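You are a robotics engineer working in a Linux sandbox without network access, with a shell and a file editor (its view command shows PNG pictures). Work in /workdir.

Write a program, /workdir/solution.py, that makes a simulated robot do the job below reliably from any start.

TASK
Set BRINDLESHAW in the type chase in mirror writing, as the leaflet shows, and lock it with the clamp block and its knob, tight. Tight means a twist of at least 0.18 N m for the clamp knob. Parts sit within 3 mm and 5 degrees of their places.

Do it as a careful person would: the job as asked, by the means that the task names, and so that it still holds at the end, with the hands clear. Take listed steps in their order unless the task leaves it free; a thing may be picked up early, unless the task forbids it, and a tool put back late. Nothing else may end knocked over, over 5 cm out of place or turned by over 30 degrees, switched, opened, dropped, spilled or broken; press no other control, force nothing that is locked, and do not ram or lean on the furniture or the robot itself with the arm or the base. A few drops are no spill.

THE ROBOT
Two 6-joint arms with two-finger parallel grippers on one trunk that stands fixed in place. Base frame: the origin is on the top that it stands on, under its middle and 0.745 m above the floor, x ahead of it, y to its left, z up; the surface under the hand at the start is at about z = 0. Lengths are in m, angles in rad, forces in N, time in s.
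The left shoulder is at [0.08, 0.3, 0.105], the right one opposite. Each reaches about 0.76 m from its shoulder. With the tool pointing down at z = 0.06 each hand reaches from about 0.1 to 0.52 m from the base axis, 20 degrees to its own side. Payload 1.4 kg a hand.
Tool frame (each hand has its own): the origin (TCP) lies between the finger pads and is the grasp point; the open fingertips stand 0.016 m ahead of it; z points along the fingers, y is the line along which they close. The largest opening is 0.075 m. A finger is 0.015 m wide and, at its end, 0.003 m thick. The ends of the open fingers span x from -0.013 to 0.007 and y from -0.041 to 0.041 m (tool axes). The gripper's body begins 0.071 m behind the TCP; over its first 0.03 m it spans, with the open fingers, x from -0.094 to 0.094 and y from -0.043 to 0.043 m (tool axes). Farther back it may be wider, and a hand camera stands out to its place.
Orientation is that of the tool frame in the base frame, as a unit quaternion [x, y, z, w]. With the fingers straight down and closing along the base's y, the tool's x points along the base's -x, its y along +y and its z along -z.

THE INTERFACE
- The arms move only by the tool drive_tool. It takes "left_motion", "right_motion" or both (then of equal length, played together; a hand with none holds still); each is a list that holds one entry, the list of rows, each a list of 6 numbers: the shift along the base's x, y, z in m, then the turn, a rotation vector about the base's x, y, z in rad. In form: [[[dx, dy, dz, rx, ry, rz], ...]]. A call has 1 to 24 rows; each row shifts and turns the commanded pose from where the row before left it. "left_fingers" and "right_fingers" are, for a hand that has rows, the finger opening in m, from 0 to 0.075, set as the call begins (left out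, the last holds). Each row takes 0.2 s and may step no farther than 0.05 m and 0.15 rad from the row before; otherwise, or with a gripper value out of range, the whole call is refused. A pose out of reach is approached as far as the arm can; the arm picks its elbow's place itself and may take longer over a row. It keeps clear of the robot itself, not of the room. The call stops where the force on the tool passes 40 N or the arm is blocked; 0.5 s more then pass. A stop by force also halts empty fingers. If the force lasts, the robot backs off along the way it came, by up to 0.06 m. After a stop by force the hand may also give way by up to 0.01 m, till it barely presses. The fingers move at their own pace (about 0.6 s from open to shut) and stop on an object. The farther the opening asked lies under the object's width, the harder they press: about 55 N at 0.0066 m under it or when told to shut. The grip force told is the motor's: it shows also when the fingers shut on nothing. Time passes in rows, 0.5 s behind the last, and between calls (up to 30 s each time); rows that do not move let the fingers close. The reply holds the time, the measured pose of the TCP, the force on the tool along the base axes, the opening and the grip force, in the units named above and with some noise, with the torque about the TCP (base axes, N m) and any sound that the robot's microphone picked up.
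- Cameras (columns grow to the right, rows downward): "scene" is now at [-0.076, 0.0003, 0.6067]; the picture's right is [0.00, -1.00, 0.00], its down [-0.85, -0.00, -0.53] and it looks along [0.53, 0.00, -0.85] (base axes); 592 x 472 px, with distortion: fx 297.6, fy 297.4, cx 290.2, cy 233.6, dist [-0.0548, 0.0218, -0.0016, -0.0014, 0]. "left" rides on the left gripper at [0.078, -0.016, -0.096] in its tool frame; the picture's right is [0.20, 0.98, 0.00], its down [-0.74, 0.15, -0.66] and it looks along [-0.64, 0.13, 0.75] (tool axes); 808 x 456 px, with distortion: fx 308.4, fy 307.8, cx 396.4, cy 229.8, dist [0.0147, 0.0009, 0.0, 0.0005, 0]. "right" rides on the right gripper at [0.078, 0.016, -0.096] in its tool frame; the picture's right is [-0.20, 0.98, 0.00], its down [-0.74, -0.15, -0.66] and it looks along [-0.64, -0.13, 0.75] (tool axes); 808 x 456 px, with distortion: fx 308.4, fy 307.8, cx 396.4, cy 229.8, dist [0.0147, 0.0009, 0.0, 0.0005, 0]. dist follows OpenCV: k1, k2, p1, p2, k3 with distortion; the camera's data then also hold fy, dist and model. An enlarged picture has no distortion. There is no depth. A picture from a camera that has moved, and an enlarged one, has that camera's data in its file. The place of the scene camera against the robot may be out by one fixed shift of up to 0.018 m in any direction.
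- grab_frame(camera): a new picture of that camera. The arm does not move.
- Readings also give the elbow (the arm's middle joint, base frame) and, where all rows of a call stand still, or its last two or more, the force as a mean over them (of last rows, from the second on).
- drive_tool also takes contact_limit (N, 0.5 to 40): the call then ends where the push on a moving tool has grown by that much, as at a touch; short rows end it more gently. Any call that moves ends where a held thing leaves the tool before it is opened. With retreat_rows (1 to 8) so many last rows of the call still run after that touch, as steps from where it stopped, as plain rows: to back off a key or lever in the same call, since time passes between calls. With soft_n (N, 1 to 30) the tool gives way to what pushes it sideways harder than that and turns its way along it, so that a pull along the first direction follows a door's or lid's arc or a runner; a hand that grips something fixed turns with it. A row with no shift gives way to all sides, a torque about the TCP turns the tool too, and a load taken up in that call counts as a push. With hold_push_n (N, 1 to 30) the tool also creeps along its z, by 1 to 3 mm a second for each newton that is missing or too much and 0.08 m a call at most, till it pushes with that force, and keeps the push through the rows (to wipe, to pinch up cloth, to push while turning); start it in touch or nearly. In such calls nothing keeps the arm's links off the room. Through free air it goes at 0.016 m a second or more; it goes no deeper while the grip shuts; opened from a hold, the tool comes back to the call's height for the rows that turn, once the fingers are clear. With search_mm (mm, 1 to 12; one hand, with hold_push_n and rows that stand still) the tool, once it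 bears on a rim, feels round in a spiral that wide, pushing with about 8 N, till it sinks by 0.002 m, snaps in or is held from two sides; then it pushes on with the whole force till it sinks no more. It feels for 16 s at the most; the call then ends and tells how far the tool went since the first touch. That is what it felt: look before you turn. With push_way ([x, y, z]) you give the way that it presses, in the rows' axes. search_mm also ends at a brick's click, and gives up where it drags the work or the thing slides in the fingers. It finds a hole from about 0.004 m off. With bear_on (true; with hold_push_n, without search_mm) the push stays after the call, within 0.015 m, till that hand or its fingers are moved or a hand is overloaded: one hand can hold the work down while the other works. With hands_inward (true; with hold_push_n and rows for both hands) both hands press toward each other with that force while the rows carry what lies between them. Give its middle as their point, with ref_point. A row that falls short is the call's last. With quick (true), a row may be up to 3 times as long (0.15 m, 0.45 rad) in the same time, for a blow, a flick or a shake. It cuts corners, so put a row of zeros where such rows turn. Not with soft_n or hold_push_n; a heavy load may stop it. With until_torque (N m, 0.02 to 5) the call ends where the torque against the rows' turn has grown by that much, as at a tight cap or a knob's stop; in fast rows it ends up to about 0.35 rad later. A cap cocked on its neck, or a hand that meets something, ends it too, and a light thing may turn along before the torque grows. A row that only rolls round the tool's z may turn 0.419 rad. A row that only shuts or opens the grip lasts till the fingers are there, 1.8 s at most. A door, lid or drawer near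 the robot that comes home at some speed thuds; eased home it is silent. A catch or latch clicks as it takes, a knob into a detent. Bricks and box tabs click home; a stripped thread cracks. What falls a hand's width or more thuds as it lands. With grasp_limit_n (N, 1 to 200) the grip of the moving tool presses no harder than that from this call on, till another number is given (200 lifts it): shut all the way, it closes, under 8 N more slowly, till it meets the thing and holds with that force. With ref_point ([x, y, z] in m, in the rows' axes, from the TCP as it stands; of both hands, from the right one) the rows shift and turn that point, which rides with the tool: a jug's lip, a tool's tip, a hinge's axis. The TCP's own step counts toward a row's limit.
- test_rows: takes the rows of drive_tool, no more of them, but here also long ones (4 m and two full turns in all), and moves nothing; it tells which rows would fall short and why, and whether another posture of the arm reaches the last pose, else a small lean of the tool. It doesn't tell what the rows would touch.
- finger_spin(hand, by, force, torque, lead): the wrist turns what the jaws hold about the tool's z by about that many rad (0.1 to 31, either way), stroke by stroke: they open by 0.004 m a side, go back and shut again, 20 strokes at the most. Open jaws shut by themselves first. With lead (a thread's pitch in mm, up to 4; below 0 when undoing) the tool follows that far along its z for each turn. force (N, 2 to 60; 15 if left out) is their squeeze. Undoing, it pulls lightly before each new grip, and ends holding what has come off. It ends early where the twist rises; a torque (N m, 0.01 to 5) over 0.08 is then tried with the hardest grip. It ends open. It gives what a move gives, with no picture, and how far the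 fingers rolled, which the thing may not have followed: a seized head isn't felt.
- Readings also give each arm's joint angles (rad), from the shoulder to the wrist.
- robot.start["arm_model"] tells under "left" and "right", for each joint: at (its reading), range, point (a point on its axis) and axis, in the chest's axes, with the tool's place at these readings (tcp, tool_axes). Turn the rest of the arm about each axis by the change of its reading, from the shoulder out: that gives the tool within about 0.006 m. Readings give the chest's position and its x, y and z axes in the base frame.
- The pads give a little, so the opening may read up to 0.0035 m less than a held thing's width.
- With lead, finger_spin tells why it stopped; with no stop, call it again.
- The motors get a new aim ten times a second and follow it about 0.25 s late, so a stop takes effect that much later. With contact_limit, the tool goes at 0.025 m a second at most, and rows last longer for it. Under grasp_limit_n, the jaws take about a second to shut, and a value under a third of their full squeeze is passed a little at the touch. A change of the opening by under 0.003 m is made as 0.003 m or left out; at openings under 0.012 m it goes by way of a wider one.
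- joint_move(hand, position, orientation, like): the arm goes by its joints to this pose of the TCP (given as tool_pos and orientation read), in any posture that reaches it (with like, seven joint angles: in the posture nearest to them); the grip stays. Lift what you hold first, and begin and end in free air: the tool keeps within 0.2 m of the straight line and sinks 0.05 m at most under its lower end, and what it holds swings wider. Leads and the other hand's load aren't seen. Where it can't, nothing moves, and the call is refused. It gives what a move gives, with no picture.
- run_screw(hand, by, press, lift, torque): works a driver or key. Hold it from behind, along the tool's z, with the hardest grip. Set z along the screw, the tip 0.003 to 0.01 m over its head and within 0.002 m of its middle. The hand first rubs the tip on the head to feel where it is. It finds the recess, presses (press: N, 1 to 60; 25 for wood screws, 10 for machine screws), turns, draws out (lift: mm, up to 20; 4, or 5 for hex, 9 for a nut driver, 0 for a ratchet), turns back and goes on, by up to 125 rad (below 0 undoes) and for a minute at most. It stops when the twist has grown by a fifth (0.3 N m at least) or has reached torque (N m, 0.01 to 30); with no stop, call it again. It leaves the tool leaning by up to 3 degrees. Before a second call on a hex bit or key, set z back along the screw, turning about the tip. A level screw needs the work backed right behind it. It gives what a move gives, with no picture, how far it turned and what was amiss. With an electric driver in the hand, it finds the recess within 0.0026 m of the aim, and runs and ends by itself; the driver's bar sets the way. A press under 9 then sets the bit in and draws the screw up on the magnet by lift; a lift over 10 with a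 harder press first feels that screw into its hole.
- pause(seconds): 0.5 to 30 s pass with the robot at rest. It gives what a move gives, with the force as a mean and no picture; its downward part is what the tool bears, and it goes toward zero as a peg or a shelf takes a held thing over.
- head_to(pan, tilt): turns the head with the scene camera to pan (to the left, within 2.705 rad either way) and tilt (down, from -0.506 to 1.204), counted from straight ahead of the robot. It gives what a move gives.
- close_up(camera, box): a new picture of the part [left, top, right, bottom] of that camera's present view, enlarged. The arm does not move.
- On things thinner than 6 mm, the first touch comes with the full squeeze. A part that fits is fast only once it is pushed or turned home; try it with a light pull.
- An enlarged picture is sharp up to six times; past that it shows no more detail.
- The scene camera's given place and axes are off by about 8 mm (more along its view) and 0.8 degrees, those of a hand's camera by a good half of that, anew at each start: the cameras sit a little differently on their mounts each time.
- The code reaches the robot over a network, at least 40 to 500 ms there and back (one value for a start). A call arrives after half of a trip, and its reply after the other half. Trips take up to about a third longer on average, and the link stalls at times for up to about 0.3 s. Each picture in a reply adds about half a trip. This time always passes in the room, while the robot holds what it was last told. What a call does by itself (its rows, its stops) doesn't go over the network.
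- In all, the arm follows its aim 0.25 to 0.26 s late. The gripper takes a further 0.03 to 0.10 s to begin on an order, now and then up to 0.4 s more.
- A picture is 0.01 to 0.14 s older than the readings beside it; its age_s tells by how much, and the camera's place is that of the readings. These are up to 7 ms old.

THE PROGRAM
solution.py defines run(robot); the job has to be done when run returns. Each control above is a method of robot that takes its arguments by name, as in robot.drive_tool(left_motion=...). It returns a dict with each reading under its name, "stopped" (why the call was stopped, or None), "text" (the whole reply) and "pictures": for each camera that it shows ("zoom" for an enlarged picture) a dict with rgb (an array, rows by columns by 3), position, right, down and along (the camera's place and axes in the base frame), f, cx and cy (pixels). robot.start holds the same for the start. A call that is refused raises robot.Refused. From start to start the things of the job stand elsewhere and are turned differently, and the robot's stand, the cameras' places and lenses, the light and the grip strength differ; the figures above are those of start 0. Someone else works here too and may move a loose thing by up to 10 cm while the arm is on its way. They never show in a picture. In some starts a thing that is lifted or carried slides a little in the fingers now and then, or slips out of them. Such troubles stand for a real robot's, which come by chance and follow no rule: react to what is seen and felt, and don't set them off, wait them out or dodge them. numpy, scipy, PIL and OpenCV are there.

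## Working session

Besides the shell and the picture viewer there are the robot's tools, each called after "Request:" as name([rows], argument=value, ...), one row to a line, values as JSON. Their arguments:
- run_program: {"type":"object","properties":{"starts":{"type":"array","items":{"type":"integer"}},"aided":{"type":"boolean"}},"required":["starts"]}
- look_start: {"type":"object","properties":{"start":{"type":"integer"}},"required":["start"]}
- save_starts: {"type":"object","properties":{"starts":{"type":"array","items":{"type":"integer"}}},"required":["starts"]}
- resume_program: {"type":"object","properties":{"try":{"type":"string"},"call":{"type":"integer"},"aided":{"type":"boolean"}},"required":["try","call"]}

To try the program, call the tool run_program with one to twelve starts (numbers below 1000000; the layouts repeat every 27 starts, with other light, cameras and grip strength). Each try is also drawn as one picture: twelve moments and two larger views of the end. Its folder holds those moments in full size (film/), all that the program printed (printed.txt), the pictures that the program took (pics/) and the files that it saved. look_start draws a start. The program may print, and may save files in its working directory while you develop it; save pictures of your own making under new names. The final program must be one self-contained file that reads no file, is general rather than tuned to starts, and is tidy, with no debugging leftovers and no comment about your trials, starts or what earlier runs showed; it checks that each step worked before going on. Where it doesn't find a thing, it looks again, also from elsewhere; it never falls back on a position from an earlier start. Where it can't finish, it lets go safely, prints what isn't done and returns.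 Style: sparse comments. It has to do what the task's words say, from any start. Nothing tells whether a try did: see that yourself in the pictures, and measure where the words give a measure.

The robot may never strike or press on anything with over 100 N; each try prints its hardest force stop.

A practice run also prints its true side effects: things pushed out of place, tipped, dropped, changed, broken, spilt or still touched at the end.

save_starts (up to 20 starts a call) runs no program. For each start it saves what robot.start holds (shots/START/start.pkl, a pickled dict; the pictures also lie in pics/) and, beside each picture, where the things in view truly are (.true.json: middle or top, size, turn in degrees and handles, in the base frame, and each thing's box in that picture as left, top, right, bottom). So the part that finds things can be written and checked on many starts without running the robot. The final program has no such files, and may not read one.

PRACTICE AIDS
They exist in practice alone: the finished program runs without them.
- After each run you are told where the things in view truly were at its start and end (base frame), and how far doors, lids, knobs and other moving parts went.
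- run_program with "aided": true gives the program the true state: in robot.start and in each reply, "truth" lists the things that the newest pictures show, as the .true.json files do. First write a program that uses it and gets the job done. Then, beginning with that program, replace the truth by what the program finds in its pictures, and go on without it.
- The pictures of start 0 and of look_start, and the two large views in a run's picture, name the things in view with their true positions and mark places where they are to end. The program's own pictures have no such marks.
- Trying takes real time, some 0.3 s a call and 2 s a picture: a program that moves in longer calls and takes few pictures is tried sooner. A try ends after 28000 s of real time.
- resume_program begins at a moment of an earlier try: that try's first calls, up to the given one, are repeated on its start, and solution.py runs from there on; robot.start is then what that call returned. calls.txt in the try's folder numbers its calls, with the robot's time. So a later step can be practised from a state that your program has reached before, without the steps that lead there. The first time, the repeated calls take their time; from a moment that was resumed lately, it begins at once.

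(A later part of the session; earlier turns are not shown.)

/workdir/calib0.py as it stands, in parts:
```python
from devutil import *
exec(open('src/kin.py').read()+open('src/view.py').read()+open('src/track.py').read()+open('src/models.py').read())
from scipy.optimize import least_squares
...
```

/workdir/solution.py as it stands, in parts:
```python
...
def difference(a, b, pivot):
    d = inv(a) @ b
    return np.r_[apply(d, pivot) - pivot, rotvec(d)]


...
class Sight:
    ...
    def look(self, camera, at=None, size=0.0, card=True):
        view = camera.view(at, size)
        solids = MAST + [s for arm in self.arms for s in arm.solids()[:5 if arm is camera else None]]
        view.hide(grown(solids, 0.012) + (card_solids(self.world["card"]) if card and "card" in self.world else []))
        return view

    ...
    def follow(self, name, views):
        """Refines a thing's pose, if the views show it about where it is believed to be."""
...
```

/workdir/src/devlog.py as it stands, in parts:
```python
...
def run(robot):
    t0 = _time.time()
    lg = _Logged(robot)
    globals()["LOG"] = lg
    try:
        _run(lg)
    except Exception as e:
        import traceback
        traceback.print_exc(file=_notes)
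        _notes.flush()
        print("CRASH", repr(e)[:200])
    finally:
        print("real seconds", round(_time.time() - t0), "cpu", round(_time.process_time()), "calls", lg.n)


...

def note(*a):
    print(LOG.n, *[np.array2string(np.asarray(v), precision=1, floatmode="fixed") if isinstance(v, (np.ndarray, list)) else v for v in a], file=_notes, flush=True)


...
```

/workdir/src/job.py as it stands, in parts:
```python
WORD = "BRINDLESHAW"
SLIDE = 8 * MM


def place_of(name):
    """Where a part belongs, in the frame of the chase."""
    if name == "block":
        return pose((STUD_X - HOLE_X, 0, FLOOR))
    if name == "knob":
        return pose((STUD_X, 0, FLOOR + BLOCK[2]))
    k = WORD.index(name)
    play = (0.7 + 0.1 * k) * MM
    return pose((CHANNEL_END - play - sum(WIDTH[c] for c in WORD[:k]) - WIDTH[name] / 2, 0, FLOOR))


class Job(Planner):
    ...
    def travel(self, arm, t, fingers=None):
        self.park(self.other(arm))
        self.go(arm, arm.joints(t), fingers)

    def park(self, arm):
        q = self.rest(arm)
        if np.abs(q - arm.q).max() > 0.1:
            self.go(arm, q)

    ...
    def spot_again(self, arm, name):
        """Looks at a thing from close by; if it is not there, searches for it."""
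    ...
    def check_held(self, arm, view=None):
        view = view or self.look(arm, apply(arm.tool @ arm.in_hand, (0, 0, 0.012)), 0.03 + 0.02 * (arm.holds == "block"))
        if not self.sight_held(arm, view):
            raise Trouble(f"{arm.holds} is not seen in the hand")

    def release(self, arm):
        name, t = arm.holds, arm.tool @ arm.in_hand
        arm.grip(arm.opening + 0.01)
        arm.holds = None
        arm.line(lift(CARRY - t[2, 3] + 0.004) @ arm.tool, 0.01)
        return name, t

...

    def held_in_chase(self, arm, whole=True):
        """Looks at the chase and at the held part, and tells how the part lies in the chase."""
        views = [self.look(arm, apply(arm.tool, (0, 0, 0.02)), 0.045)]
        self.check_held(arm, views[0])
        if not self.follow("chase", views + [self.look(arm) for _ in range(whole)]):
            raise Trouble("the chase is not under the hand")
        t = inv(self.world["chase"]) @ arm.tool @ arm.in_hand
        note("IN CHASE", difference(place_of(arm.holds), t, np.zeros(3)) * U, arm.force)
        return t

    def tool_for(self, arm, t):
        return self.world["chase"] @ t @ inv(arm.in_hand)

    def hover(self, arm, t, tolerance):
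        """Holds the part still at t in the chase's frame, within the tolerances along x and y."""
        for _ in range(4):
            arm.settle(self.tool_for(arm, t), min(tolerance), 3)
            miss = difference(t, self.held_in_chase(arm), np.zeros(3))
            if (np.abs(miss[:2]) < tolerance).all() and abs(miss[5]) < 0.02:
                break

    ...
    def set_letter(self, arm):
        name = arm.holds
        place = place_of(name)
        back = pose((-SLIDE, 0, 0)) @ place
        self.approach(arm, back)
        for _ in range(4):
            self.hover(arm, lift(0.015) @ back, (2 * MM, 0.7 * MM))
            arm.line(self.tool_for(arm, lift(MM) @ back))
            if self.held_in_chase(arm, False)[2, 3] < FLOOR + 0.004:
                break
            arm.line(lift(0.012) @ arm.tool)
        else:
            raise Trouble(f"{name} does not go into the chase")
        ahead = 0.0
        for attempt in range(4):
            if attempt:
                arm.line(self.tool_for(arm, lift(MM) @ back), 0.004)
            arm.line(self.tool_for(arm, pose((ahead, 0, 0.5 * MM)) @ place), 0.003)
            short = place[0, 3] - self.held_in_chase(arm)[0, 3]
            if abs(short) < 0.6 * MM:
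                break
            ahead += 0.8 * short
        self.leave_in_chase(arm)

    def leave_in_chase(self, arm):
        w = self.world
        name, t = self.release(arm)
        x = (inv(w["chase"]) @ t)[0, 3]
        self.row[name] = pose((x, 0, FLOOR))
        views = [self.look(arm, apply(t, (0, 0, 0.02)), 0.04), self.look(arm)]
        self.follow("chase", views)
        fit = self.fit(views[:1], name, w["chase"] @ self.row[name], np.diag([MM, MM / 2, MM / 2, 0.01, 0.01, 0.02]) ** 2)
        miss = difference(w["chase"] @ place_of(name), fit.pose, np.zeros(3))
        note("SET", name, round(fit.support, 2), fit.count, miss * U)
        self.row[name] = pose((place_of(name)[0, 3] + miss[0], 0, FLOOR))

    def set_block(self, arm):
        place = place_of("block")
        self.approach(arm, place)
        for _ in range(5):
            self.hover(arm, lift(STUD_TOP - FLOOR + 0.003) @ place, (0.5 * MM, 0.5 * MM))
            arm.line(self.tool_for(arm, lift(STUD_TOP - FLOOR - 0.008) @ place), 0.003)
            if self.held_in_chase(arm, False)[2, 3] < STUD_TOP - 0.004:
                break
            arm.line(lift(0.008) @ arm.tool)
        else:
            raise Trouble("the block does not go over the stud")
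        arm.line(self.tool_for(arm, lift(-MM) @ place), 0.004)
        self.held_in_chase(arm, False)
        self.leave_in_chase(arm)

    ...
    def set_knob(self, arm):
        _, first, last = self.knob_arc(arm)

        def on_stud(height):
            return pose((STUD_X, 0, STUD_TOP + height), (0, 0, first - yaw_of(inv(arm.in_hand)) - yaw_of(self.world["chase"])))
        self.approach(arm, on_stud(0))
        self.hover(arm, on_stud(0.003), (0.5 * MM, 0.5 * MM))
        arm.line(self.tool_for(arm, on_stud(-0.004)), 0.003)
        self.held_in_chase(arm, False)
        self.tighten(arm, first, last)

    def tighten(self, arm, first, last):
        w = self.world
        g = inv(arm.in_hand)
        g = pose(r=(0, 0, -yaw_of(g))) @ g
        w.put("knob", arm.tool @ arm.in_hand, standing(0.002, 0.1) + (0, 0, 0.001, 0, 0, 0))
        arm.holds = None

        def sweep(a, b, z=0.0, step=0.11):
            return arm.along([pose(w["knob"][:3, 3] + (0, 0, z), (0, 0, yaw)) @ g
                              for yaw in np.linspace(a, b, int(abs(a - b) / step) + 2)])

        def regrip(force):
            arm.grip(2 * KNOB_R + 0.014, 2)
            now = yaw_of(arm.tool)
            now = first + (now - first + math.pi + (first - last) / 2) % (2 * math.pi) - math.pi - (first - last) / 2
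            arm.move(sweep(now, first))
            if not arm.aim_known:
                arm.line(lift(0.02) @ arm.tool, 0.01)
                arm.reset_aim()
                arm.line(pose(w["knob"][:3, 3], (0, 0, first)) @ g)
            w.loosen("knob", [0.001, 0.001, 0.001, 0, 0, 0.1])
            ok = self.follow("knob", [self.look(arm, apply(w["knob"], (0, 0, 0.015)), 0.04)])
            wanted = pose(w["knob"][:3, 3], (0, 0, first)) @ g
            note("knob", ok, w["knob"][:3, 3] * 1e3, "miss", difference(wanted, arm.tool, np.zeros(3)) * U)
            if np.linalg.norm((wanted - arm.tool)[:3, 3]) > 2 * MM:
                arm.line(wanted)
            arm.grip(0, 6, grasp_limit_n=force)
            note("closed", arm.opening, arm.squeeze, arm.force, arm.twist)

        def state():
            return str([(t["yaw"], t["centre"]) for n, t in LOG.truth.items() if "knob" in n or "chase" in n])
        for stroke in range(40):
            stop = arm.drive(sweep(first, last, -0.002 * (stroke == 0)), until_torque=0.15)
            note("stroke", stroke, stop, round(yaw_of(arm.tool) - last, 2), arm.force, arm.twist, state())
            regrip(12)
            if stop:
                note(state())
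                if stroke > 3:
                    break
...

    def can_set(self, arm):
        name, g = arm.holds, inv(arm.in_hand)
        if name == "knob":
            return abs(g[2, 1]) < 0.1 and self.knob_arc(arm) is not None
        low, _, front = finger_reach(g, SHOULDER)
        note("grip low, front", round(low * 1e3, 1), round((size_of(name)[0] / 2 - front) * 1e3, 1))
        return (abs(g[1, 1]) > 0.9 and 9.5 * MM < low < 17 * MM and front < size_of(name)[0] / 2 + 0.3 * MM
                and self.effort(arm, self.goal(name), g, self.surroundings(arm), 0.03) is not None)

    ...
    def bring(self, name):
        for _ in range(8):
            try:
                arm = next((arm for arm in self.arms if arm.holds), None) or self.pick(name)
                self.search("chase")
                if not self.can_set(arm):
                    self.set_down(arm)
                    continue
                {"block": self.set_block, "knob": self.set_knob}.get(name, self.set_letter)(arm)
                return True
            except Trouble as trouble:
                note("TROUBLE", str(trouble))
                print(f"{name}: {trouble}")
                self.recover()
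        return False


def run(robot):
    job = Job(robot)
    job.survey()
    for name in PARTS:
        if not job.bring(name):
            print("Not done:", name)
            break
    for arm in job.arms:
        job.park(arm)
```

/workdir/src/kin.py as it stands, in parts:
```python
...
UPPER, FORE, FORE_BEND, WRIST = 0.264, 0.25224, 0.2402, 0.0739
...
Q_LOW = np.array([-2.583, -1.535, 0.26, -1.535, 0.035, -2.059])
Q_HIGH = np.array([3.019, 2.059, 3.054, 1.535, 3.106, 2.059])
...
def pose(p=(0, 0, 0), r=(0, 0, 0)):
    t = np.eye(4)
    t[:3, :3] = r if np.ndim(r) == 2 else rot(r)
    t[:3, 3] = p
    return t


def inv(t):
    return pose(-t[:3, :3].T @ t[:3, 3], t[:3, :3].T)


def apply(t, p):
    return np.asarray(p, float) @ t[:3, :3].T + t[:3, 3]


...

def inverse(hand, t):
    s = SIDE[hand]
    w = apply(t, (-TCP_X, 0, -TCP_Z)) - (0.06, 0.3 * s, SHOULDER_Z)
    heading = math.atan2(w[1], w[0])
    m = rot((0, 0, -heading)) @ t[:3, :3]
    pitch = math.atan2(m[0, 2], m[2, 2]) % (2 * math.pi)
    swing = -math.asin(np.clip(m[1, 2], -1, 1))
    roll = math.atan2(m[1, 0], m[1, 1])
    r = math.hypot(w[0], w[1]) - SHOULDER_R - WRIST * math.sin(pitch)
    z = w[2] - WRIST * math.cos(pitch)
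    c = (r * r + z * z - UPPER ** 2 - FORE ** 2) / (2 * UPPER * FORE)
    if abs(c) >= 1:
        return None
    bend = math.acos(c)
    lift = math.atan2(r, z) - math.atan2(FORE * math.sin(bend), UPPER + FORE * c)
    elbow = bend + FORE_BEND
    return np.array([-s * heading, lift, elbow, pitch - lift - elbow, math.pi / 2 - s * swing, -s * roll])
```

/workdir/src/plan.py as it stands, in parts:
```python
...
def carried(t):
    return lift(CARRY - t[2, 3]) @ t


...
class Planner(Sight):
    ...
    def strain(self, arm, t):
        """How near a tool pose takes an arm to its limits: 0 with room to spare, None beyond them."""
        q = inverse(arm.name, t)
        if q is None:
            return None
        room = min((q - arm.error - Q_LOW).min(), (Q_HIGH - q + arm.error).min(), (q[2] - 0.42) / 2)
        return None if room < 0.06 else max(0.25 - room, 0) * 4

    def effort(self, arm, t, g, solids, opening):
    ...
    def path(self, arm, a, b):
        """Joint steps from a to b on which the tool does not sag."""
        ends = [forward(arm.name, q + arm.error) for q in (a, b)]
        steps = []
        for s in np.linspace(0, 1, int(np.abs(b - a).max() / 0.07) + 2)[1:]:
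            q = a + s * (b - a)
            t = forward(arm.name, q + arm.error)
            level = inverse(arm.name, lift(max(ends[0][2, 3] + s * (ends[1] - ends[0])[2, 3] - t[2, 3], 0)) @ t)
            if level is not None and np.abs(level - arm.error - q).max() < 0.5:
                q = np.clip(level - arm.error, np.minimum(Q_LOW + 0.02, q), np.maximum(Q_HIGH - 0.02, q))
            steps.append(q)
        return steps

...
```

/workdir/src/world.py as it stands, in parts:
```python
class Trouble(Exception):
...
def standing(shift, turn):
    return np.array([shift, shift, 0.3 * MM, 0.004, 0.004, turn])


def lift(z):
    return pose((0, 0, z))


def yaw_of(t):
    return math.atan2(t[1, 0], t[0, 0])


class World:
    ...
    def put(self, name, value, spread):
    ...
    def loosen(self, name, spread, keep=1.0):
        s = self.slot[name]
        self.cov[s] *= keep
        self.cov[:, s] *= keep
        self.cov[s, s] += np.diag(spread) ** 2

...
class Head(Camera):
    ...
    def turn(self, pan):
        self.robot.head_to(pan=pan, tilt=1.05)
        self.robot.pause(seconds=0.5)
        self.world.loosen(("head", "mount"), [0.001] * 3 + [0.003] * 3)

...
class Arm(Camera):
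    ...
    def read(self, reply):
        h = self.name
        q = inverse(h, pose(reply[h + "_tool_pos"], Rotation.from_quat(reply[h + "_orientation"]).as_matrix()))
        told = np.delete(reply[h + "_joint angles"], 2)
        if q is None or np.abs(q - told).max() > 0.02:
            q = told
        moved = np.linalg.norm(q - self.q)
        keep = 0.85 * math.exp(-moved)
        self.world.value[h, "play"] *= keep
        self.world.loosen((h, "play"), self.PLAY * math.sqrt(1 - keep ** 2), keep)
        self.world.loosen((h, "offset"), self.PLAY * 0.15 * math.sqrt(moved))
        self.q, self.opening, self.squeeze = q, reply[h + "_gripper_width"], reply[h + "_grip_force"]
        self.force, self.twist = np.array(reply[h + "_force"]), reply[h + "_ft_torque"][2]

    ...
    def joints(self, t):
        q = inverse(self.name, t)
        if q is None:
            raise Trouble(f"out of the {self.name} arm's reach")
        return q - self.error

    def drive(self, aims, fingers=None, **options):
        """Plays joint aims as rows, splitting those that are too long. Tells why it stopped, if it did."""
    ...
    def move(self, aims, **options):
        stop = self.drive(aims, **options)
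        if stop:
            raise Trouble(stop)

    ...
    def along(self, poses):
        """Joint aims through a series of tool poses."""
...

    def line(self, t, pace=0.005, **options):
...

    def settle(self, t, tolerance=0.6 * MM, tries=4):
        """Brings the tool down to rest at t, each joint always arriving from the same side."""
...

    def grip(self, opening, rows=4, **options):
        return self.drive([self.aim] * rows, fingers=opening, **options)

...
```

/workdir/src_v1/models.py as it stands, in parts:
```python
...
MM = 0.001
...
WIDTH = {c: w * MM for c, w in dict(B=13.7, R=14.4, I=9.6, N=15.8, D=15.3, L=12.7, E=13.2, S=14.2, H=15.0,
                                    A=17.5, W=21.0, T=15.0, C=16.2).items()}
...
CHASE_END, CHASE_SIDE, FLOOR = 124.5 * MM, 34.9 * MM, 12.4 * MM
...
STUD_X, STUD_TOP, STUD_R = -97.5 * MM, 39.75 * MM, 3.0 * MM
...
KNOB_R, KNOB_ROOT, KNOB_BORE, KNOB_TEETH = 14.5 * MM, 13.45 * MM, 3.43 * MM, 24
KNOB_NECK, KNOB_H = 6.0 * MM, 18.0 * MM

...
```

```bash
cd /workdir; python3 - <<'E'
s=open('src/kin.py').read()
s=s.replace('''    c = (r * r + z * z - UPPER ** 2 - FORE ** 2) / (2 * UPPER * FORE)
    if abs(c) >= 1:
        return None
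''','''    c = np.clip((r * r + z * z - UPPER ** 2 - FORE ** 2) / (2 * UPPER * FORE), -1, 1)
''').replace('''def inverse(hand, t):
''','''def inverse(hand, t):
    """The joints for a tool pose; the arm is stretched out if the pose is beyond its reach."""
''')
open('src/kin.py','w').write(s)

s=open('src/world.py').read()
s=s.replace("if q is None or np.abs(q - told).max() > 0.02:","if np.abs(q - told).max() > 0.02:")
s=s.replace('''        q = inverse(self.name, t)
        if q is None:
            raise Trouble(f"out of the {self.name} arm's reach")
        return q - self.error
''','''        return inverse(self.name, t) - self.error
''')
s=s.replace('''    def grip(self, opening''','''    def relax(self):
        self.move([self.q + self.sag] * 2)

    def grip(self, opening''')
open('src/world.py','w').write(s)

s=open('src/plan.py').read()
s=s.replace('''        q = inverse(arm.name, t)
        if q is None:
            return None
        room = min((q - arm.error - Q_LOW).min(), (Q_HIGH - q + arm.error).min(), (q[2] - 0.42) / 2)
        return None if room < 0.06 else max(0.25 - room, 0) * 4
''','''        q = arm.joints(t)
        room = min((q - Q_LOW).min(), (Q_HIGH - q).min(), (q[2] - 0.45) / 2)
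        return None if room < 0.06 else max(0.25 - room, 0) * 4 + max(0.8 - q[2], 0) * 5
''')
s=s.replace("if level is not None and np.abs(level","if np.abs(level")
open('src/plan.py','w').write(s)

s=open('src/job.py').read()
s=s.replace('''SLIDE = 8 * MM
''','''SLIDE = 6 * MM
TIGHT = 0.4
''')
s=s.replace("play = (0.7 + 0.1 * k) * MM","play = (1.6 + 0.05 * k) * MM")
s=s.replace('''        name, t = arm.holds, arm.tool @ arm.in_hand
        arm.grip(arm.opening + 0.01)''','''        arm.relax()
        name, t = arm.holds, arm.tool @ arm.in_hand
        arm.grip(arm.opening + 0.01)''')
a,b=s.index("    def hover(self"),s.index("    def leave_in_chase(self")
s=s[:a]+'''    def felt_in_chase(self, arm):
        return (inv(self.world["chase"]) @ arm.tool @ arm.in_hand)[:3, 3]

    def hover(self, arm, t, tolerance):
        """Holds the part still at t in the chase's frame, within the tolerances along x and y."""
        for k in range(6):
            arm.settle(self.tool_for(arm, t), min(tolerance), 3)
            miss = difference(pose(t[:3, 3]), pose(self.held_in_chase(arm)[:3, 3]), np.zeros(3))
            if (np.abs(miss[:2]) < np.add(tolerance, 0.1 * MM * k)).all():
                return
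        raise Trouble(f"{arm.holds} does not come to rest over its place")

    def approach(self, arm, t):
        self.travel(arm, self.tool_for(arm, carried(t)))
        self.spot_again(arm, "chase")
        self.check_held(arm)

    def set_letter(self, arm):
        name = arm.holds
        place = place_of(name)
        free = min([place[0, 3] - 2 * MM] + [t[0, 3] - (WIDTH[c] + WIDTH[name]) / 2 for c, t in self.row.items()])
        back = pose((free - SLIDE + 2 * MM, 0, FLOOR))
        self.approach(arm, back)
        for _ in range(4):
            self.hover(arm, lift(0.015) @ back, (2 * MM, 0.9 * MM))
            arm.line(self.tool_for(arm, lift(MM) @ back))
            if self.felt_in_chase(arm)[2] < FLOOR + 0.0045:
                break
            arm.line(lift(0.012) @ arm.tool)
        else:
            raise Trouble(f"{name} does not go into the chase")
        self.slide(arm)
        self.leave_in_chase(arm)

    def slide(self, arm):
        """Moves the held letter along the chase's floor to its place."""
        place = place_of(arm.holds)
        tolerance = (0.7 if arm.holds == WORD[-1] else 1.3) * MM
        ahead, looked = 1.5 * MM, False
        for _ in range(9):
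            short = place[0, 3] - self.felt_in_chase(arm)[0]
            note("slide", round(short * 1e3, 1), round(ahead * 1e3, 1), self.felt_in_chase(arm)[1:] * 1e3 - (0, 12.4), arm.force)
            if abs(short) > tolerance:
                if short * ahead < 0:
                    ahead = math.copysign(MM, short)
                arm.line(self.tool_for(arm, pose((ahead, 0, MM)) @ place), 0.003)
                ahead, looked = ahead + math.copysign(0.8 * MM, short), False
            elif looked:
                break
            else:
                arm.relax()
                self.held_in_chase(arm)
                looked = True

'''+s[b:]
s=s.replace('''            if self.held_in_chase(arm, False)[2, 3] < STUD_TOP - 0.004:''','''            if self.felt_in_chase(arm)[2] < STUD_TOP - 0.004:''')
s=s.replace('''        arm.line(self.tool_for(arm, lift(-MM) @ place), 0.004)
        self.held_in_chase(arm, False)
''','''        arm.line(self.tool_for(arm, lift(-MM) @ place), 0.004)
        note("block down", self.felt_in_chase(arm) * 1e3)
''')
s=s.replace('''    def held_in_chase(self, arm, whole=True):''','''    def held_in_chase(self, arm):''').replace('''views + [self.look(arm) for _ in range(whole)]''','''views + [self.look(arm)]''')
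a,b=s.index("        self.held_in_chase(arm, False)\n        self.tighten"),s.index("    def can_set(self")
s=s[:a]+'''        self.tighten(arm, first, last)

    def tighten(self, arm, first, last):
        """Runs the knob down the stud stroke by stroke, with a light grip, and then turns it tight."""
        w, g = self.world, inv(arm.in_hand)
        g = pose(r=(0, 0, -yaw_of(g))) @ g
        w.put("knob", arm.tool @ arm.in_hand, standing(0.002, 0.1) + (0, 0, 0.001, 0, 0, 0))
        arm.holds = None

        def heading():
            middle = (first + last) / 2
            return middle + math.remainder(yaw_of(arm.tool) - middle, 2 * math.pi)

        def sweep(a, b, z=0.0):
            return arm.along([pose(w["knob"][:3, 3] + (0, 0, z), (0, 0, yaw)) @ g
                              for yaw in np.linspace(a, b, int(abs(a - b) / 0.11) + 2)])

        def regrip(force, look):
            w["knob"][2, 3] -= PITCH * (first - heading()) / (2 * math.pi)
            arm.grip(2 * KNOB_R + 0.014, 2)
            arm.move(sweep(heading(), first))
            if look:
                w.loosen("knob", [MM, MM, MM / 2, 0, 0, 0.1])
                if not self.follow("knob", [self.look(arm, apply(w["knob"], (0, 0, 0.015)), 0.04)]):
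                    raise Trouble("the knob is not on the stud")
            wanted = pose(w["knob"][:3, 3], (0, 0, first)) @ g
            note("knob", w["knob"][:3, 3] * 1e3, "miss", difference(wanted, arm.tool, np.zeros(3)) * U)
            if np.linalg.norm((wanted - arm.tool)[:3, 3]) > 2.5 * MM:
                arm.line(wanted)
            arm.grip(0, 6, grasp_limit_n=force)

        def turn_tight():
            twists = [0.0]
            for yaw in np.arange(first, max(last, first - 0.8), -0.035):
                arm.move(sweep(yaw, yaw - 0.035)[-1:] * 2)
                twists.append(arm.twist)
                note("final", round(heading() - first, 3), arm.force, arm.twist, (arm.aim - arm.q) * 1e3, state())
                if np.mean(twists[-3:]) > TIGHT or len(twists) > 5 and np.mean(twists[-3:]) < 0.13:
                    break
            return np.mean(twists[-3:]) > TIGHT

        def state():
            return str([(t["yaw"], t["centre"]) for n, t in LOG.truth.items() if "knob" in n or "chase" in n])
        for stroke in range(int(60 / (first - last))):
            stopped = arm.drive(sweep(first, last, -0.002 * (stroke == 0)), until_torque=0.17)
            note("stroke", stroke, bool(stopped), round(heading() - last, 2), arm.force, arm.twist, state())
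            if stopped and stroke:
                regrip(200, True)
                if turn_tight():
                    break
            regrip(12, stroke % 4 == 0)
        arm.relax()
        arm.grip(2 * KNOB_R + 0.014, 4, grasp_limit_n=200)
        self.row["knob"] = place_of("knob")
        arm.line(lift(0.04) @ arm.tool, 0.01)

'''+s[b:]
s=s.replace("for _ in range(8):\n            try:","for _ in range(6):\n            try:")
s=s.replace('''    for arm in job.arms:
        job.park(arm)''','''    for arm in job.arms:
        job.park(arm)
    job.head.turn(math.atan2(job.world["chase"][1, 3], job.world["chase"][0, 3]))''')
s=s.replace('''                print(f"{name}: {trouble}")\n''','')
open('src/job.py','w').write(s)
s=open('src/models.py').read()
s=s.replace("KNOB_NECK, KNOB_H = 6.0 * MM, 18.0 * MM","KNOB_NECK, KNOB_H, PITCH = 6.0 * MM, 18.0 * MM, 1.0 * MM")
open('src/models.py','w').write(s)
s=open('src/devlog.py').read()
s=s.replace('''def note(*a):
''','''_troubles = []


def note(*a):
    if a[0] == "TROUBLE":
        _troubles.append(LOG.n)
''').replace('''"calls", lg.n)''','''"calls", lg.n, "troubles at", _troubles)''')
open('src/devlog.py','w').write(s)
open('src/parts.py','w').write('\nPARTS = [*WORD, "block", "knob"]\n')
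E
./build.sh plan.py job.py parts.py; python3 -m pyflakes solution.py 2>/dev/null | head
```

```text
(no output)
```

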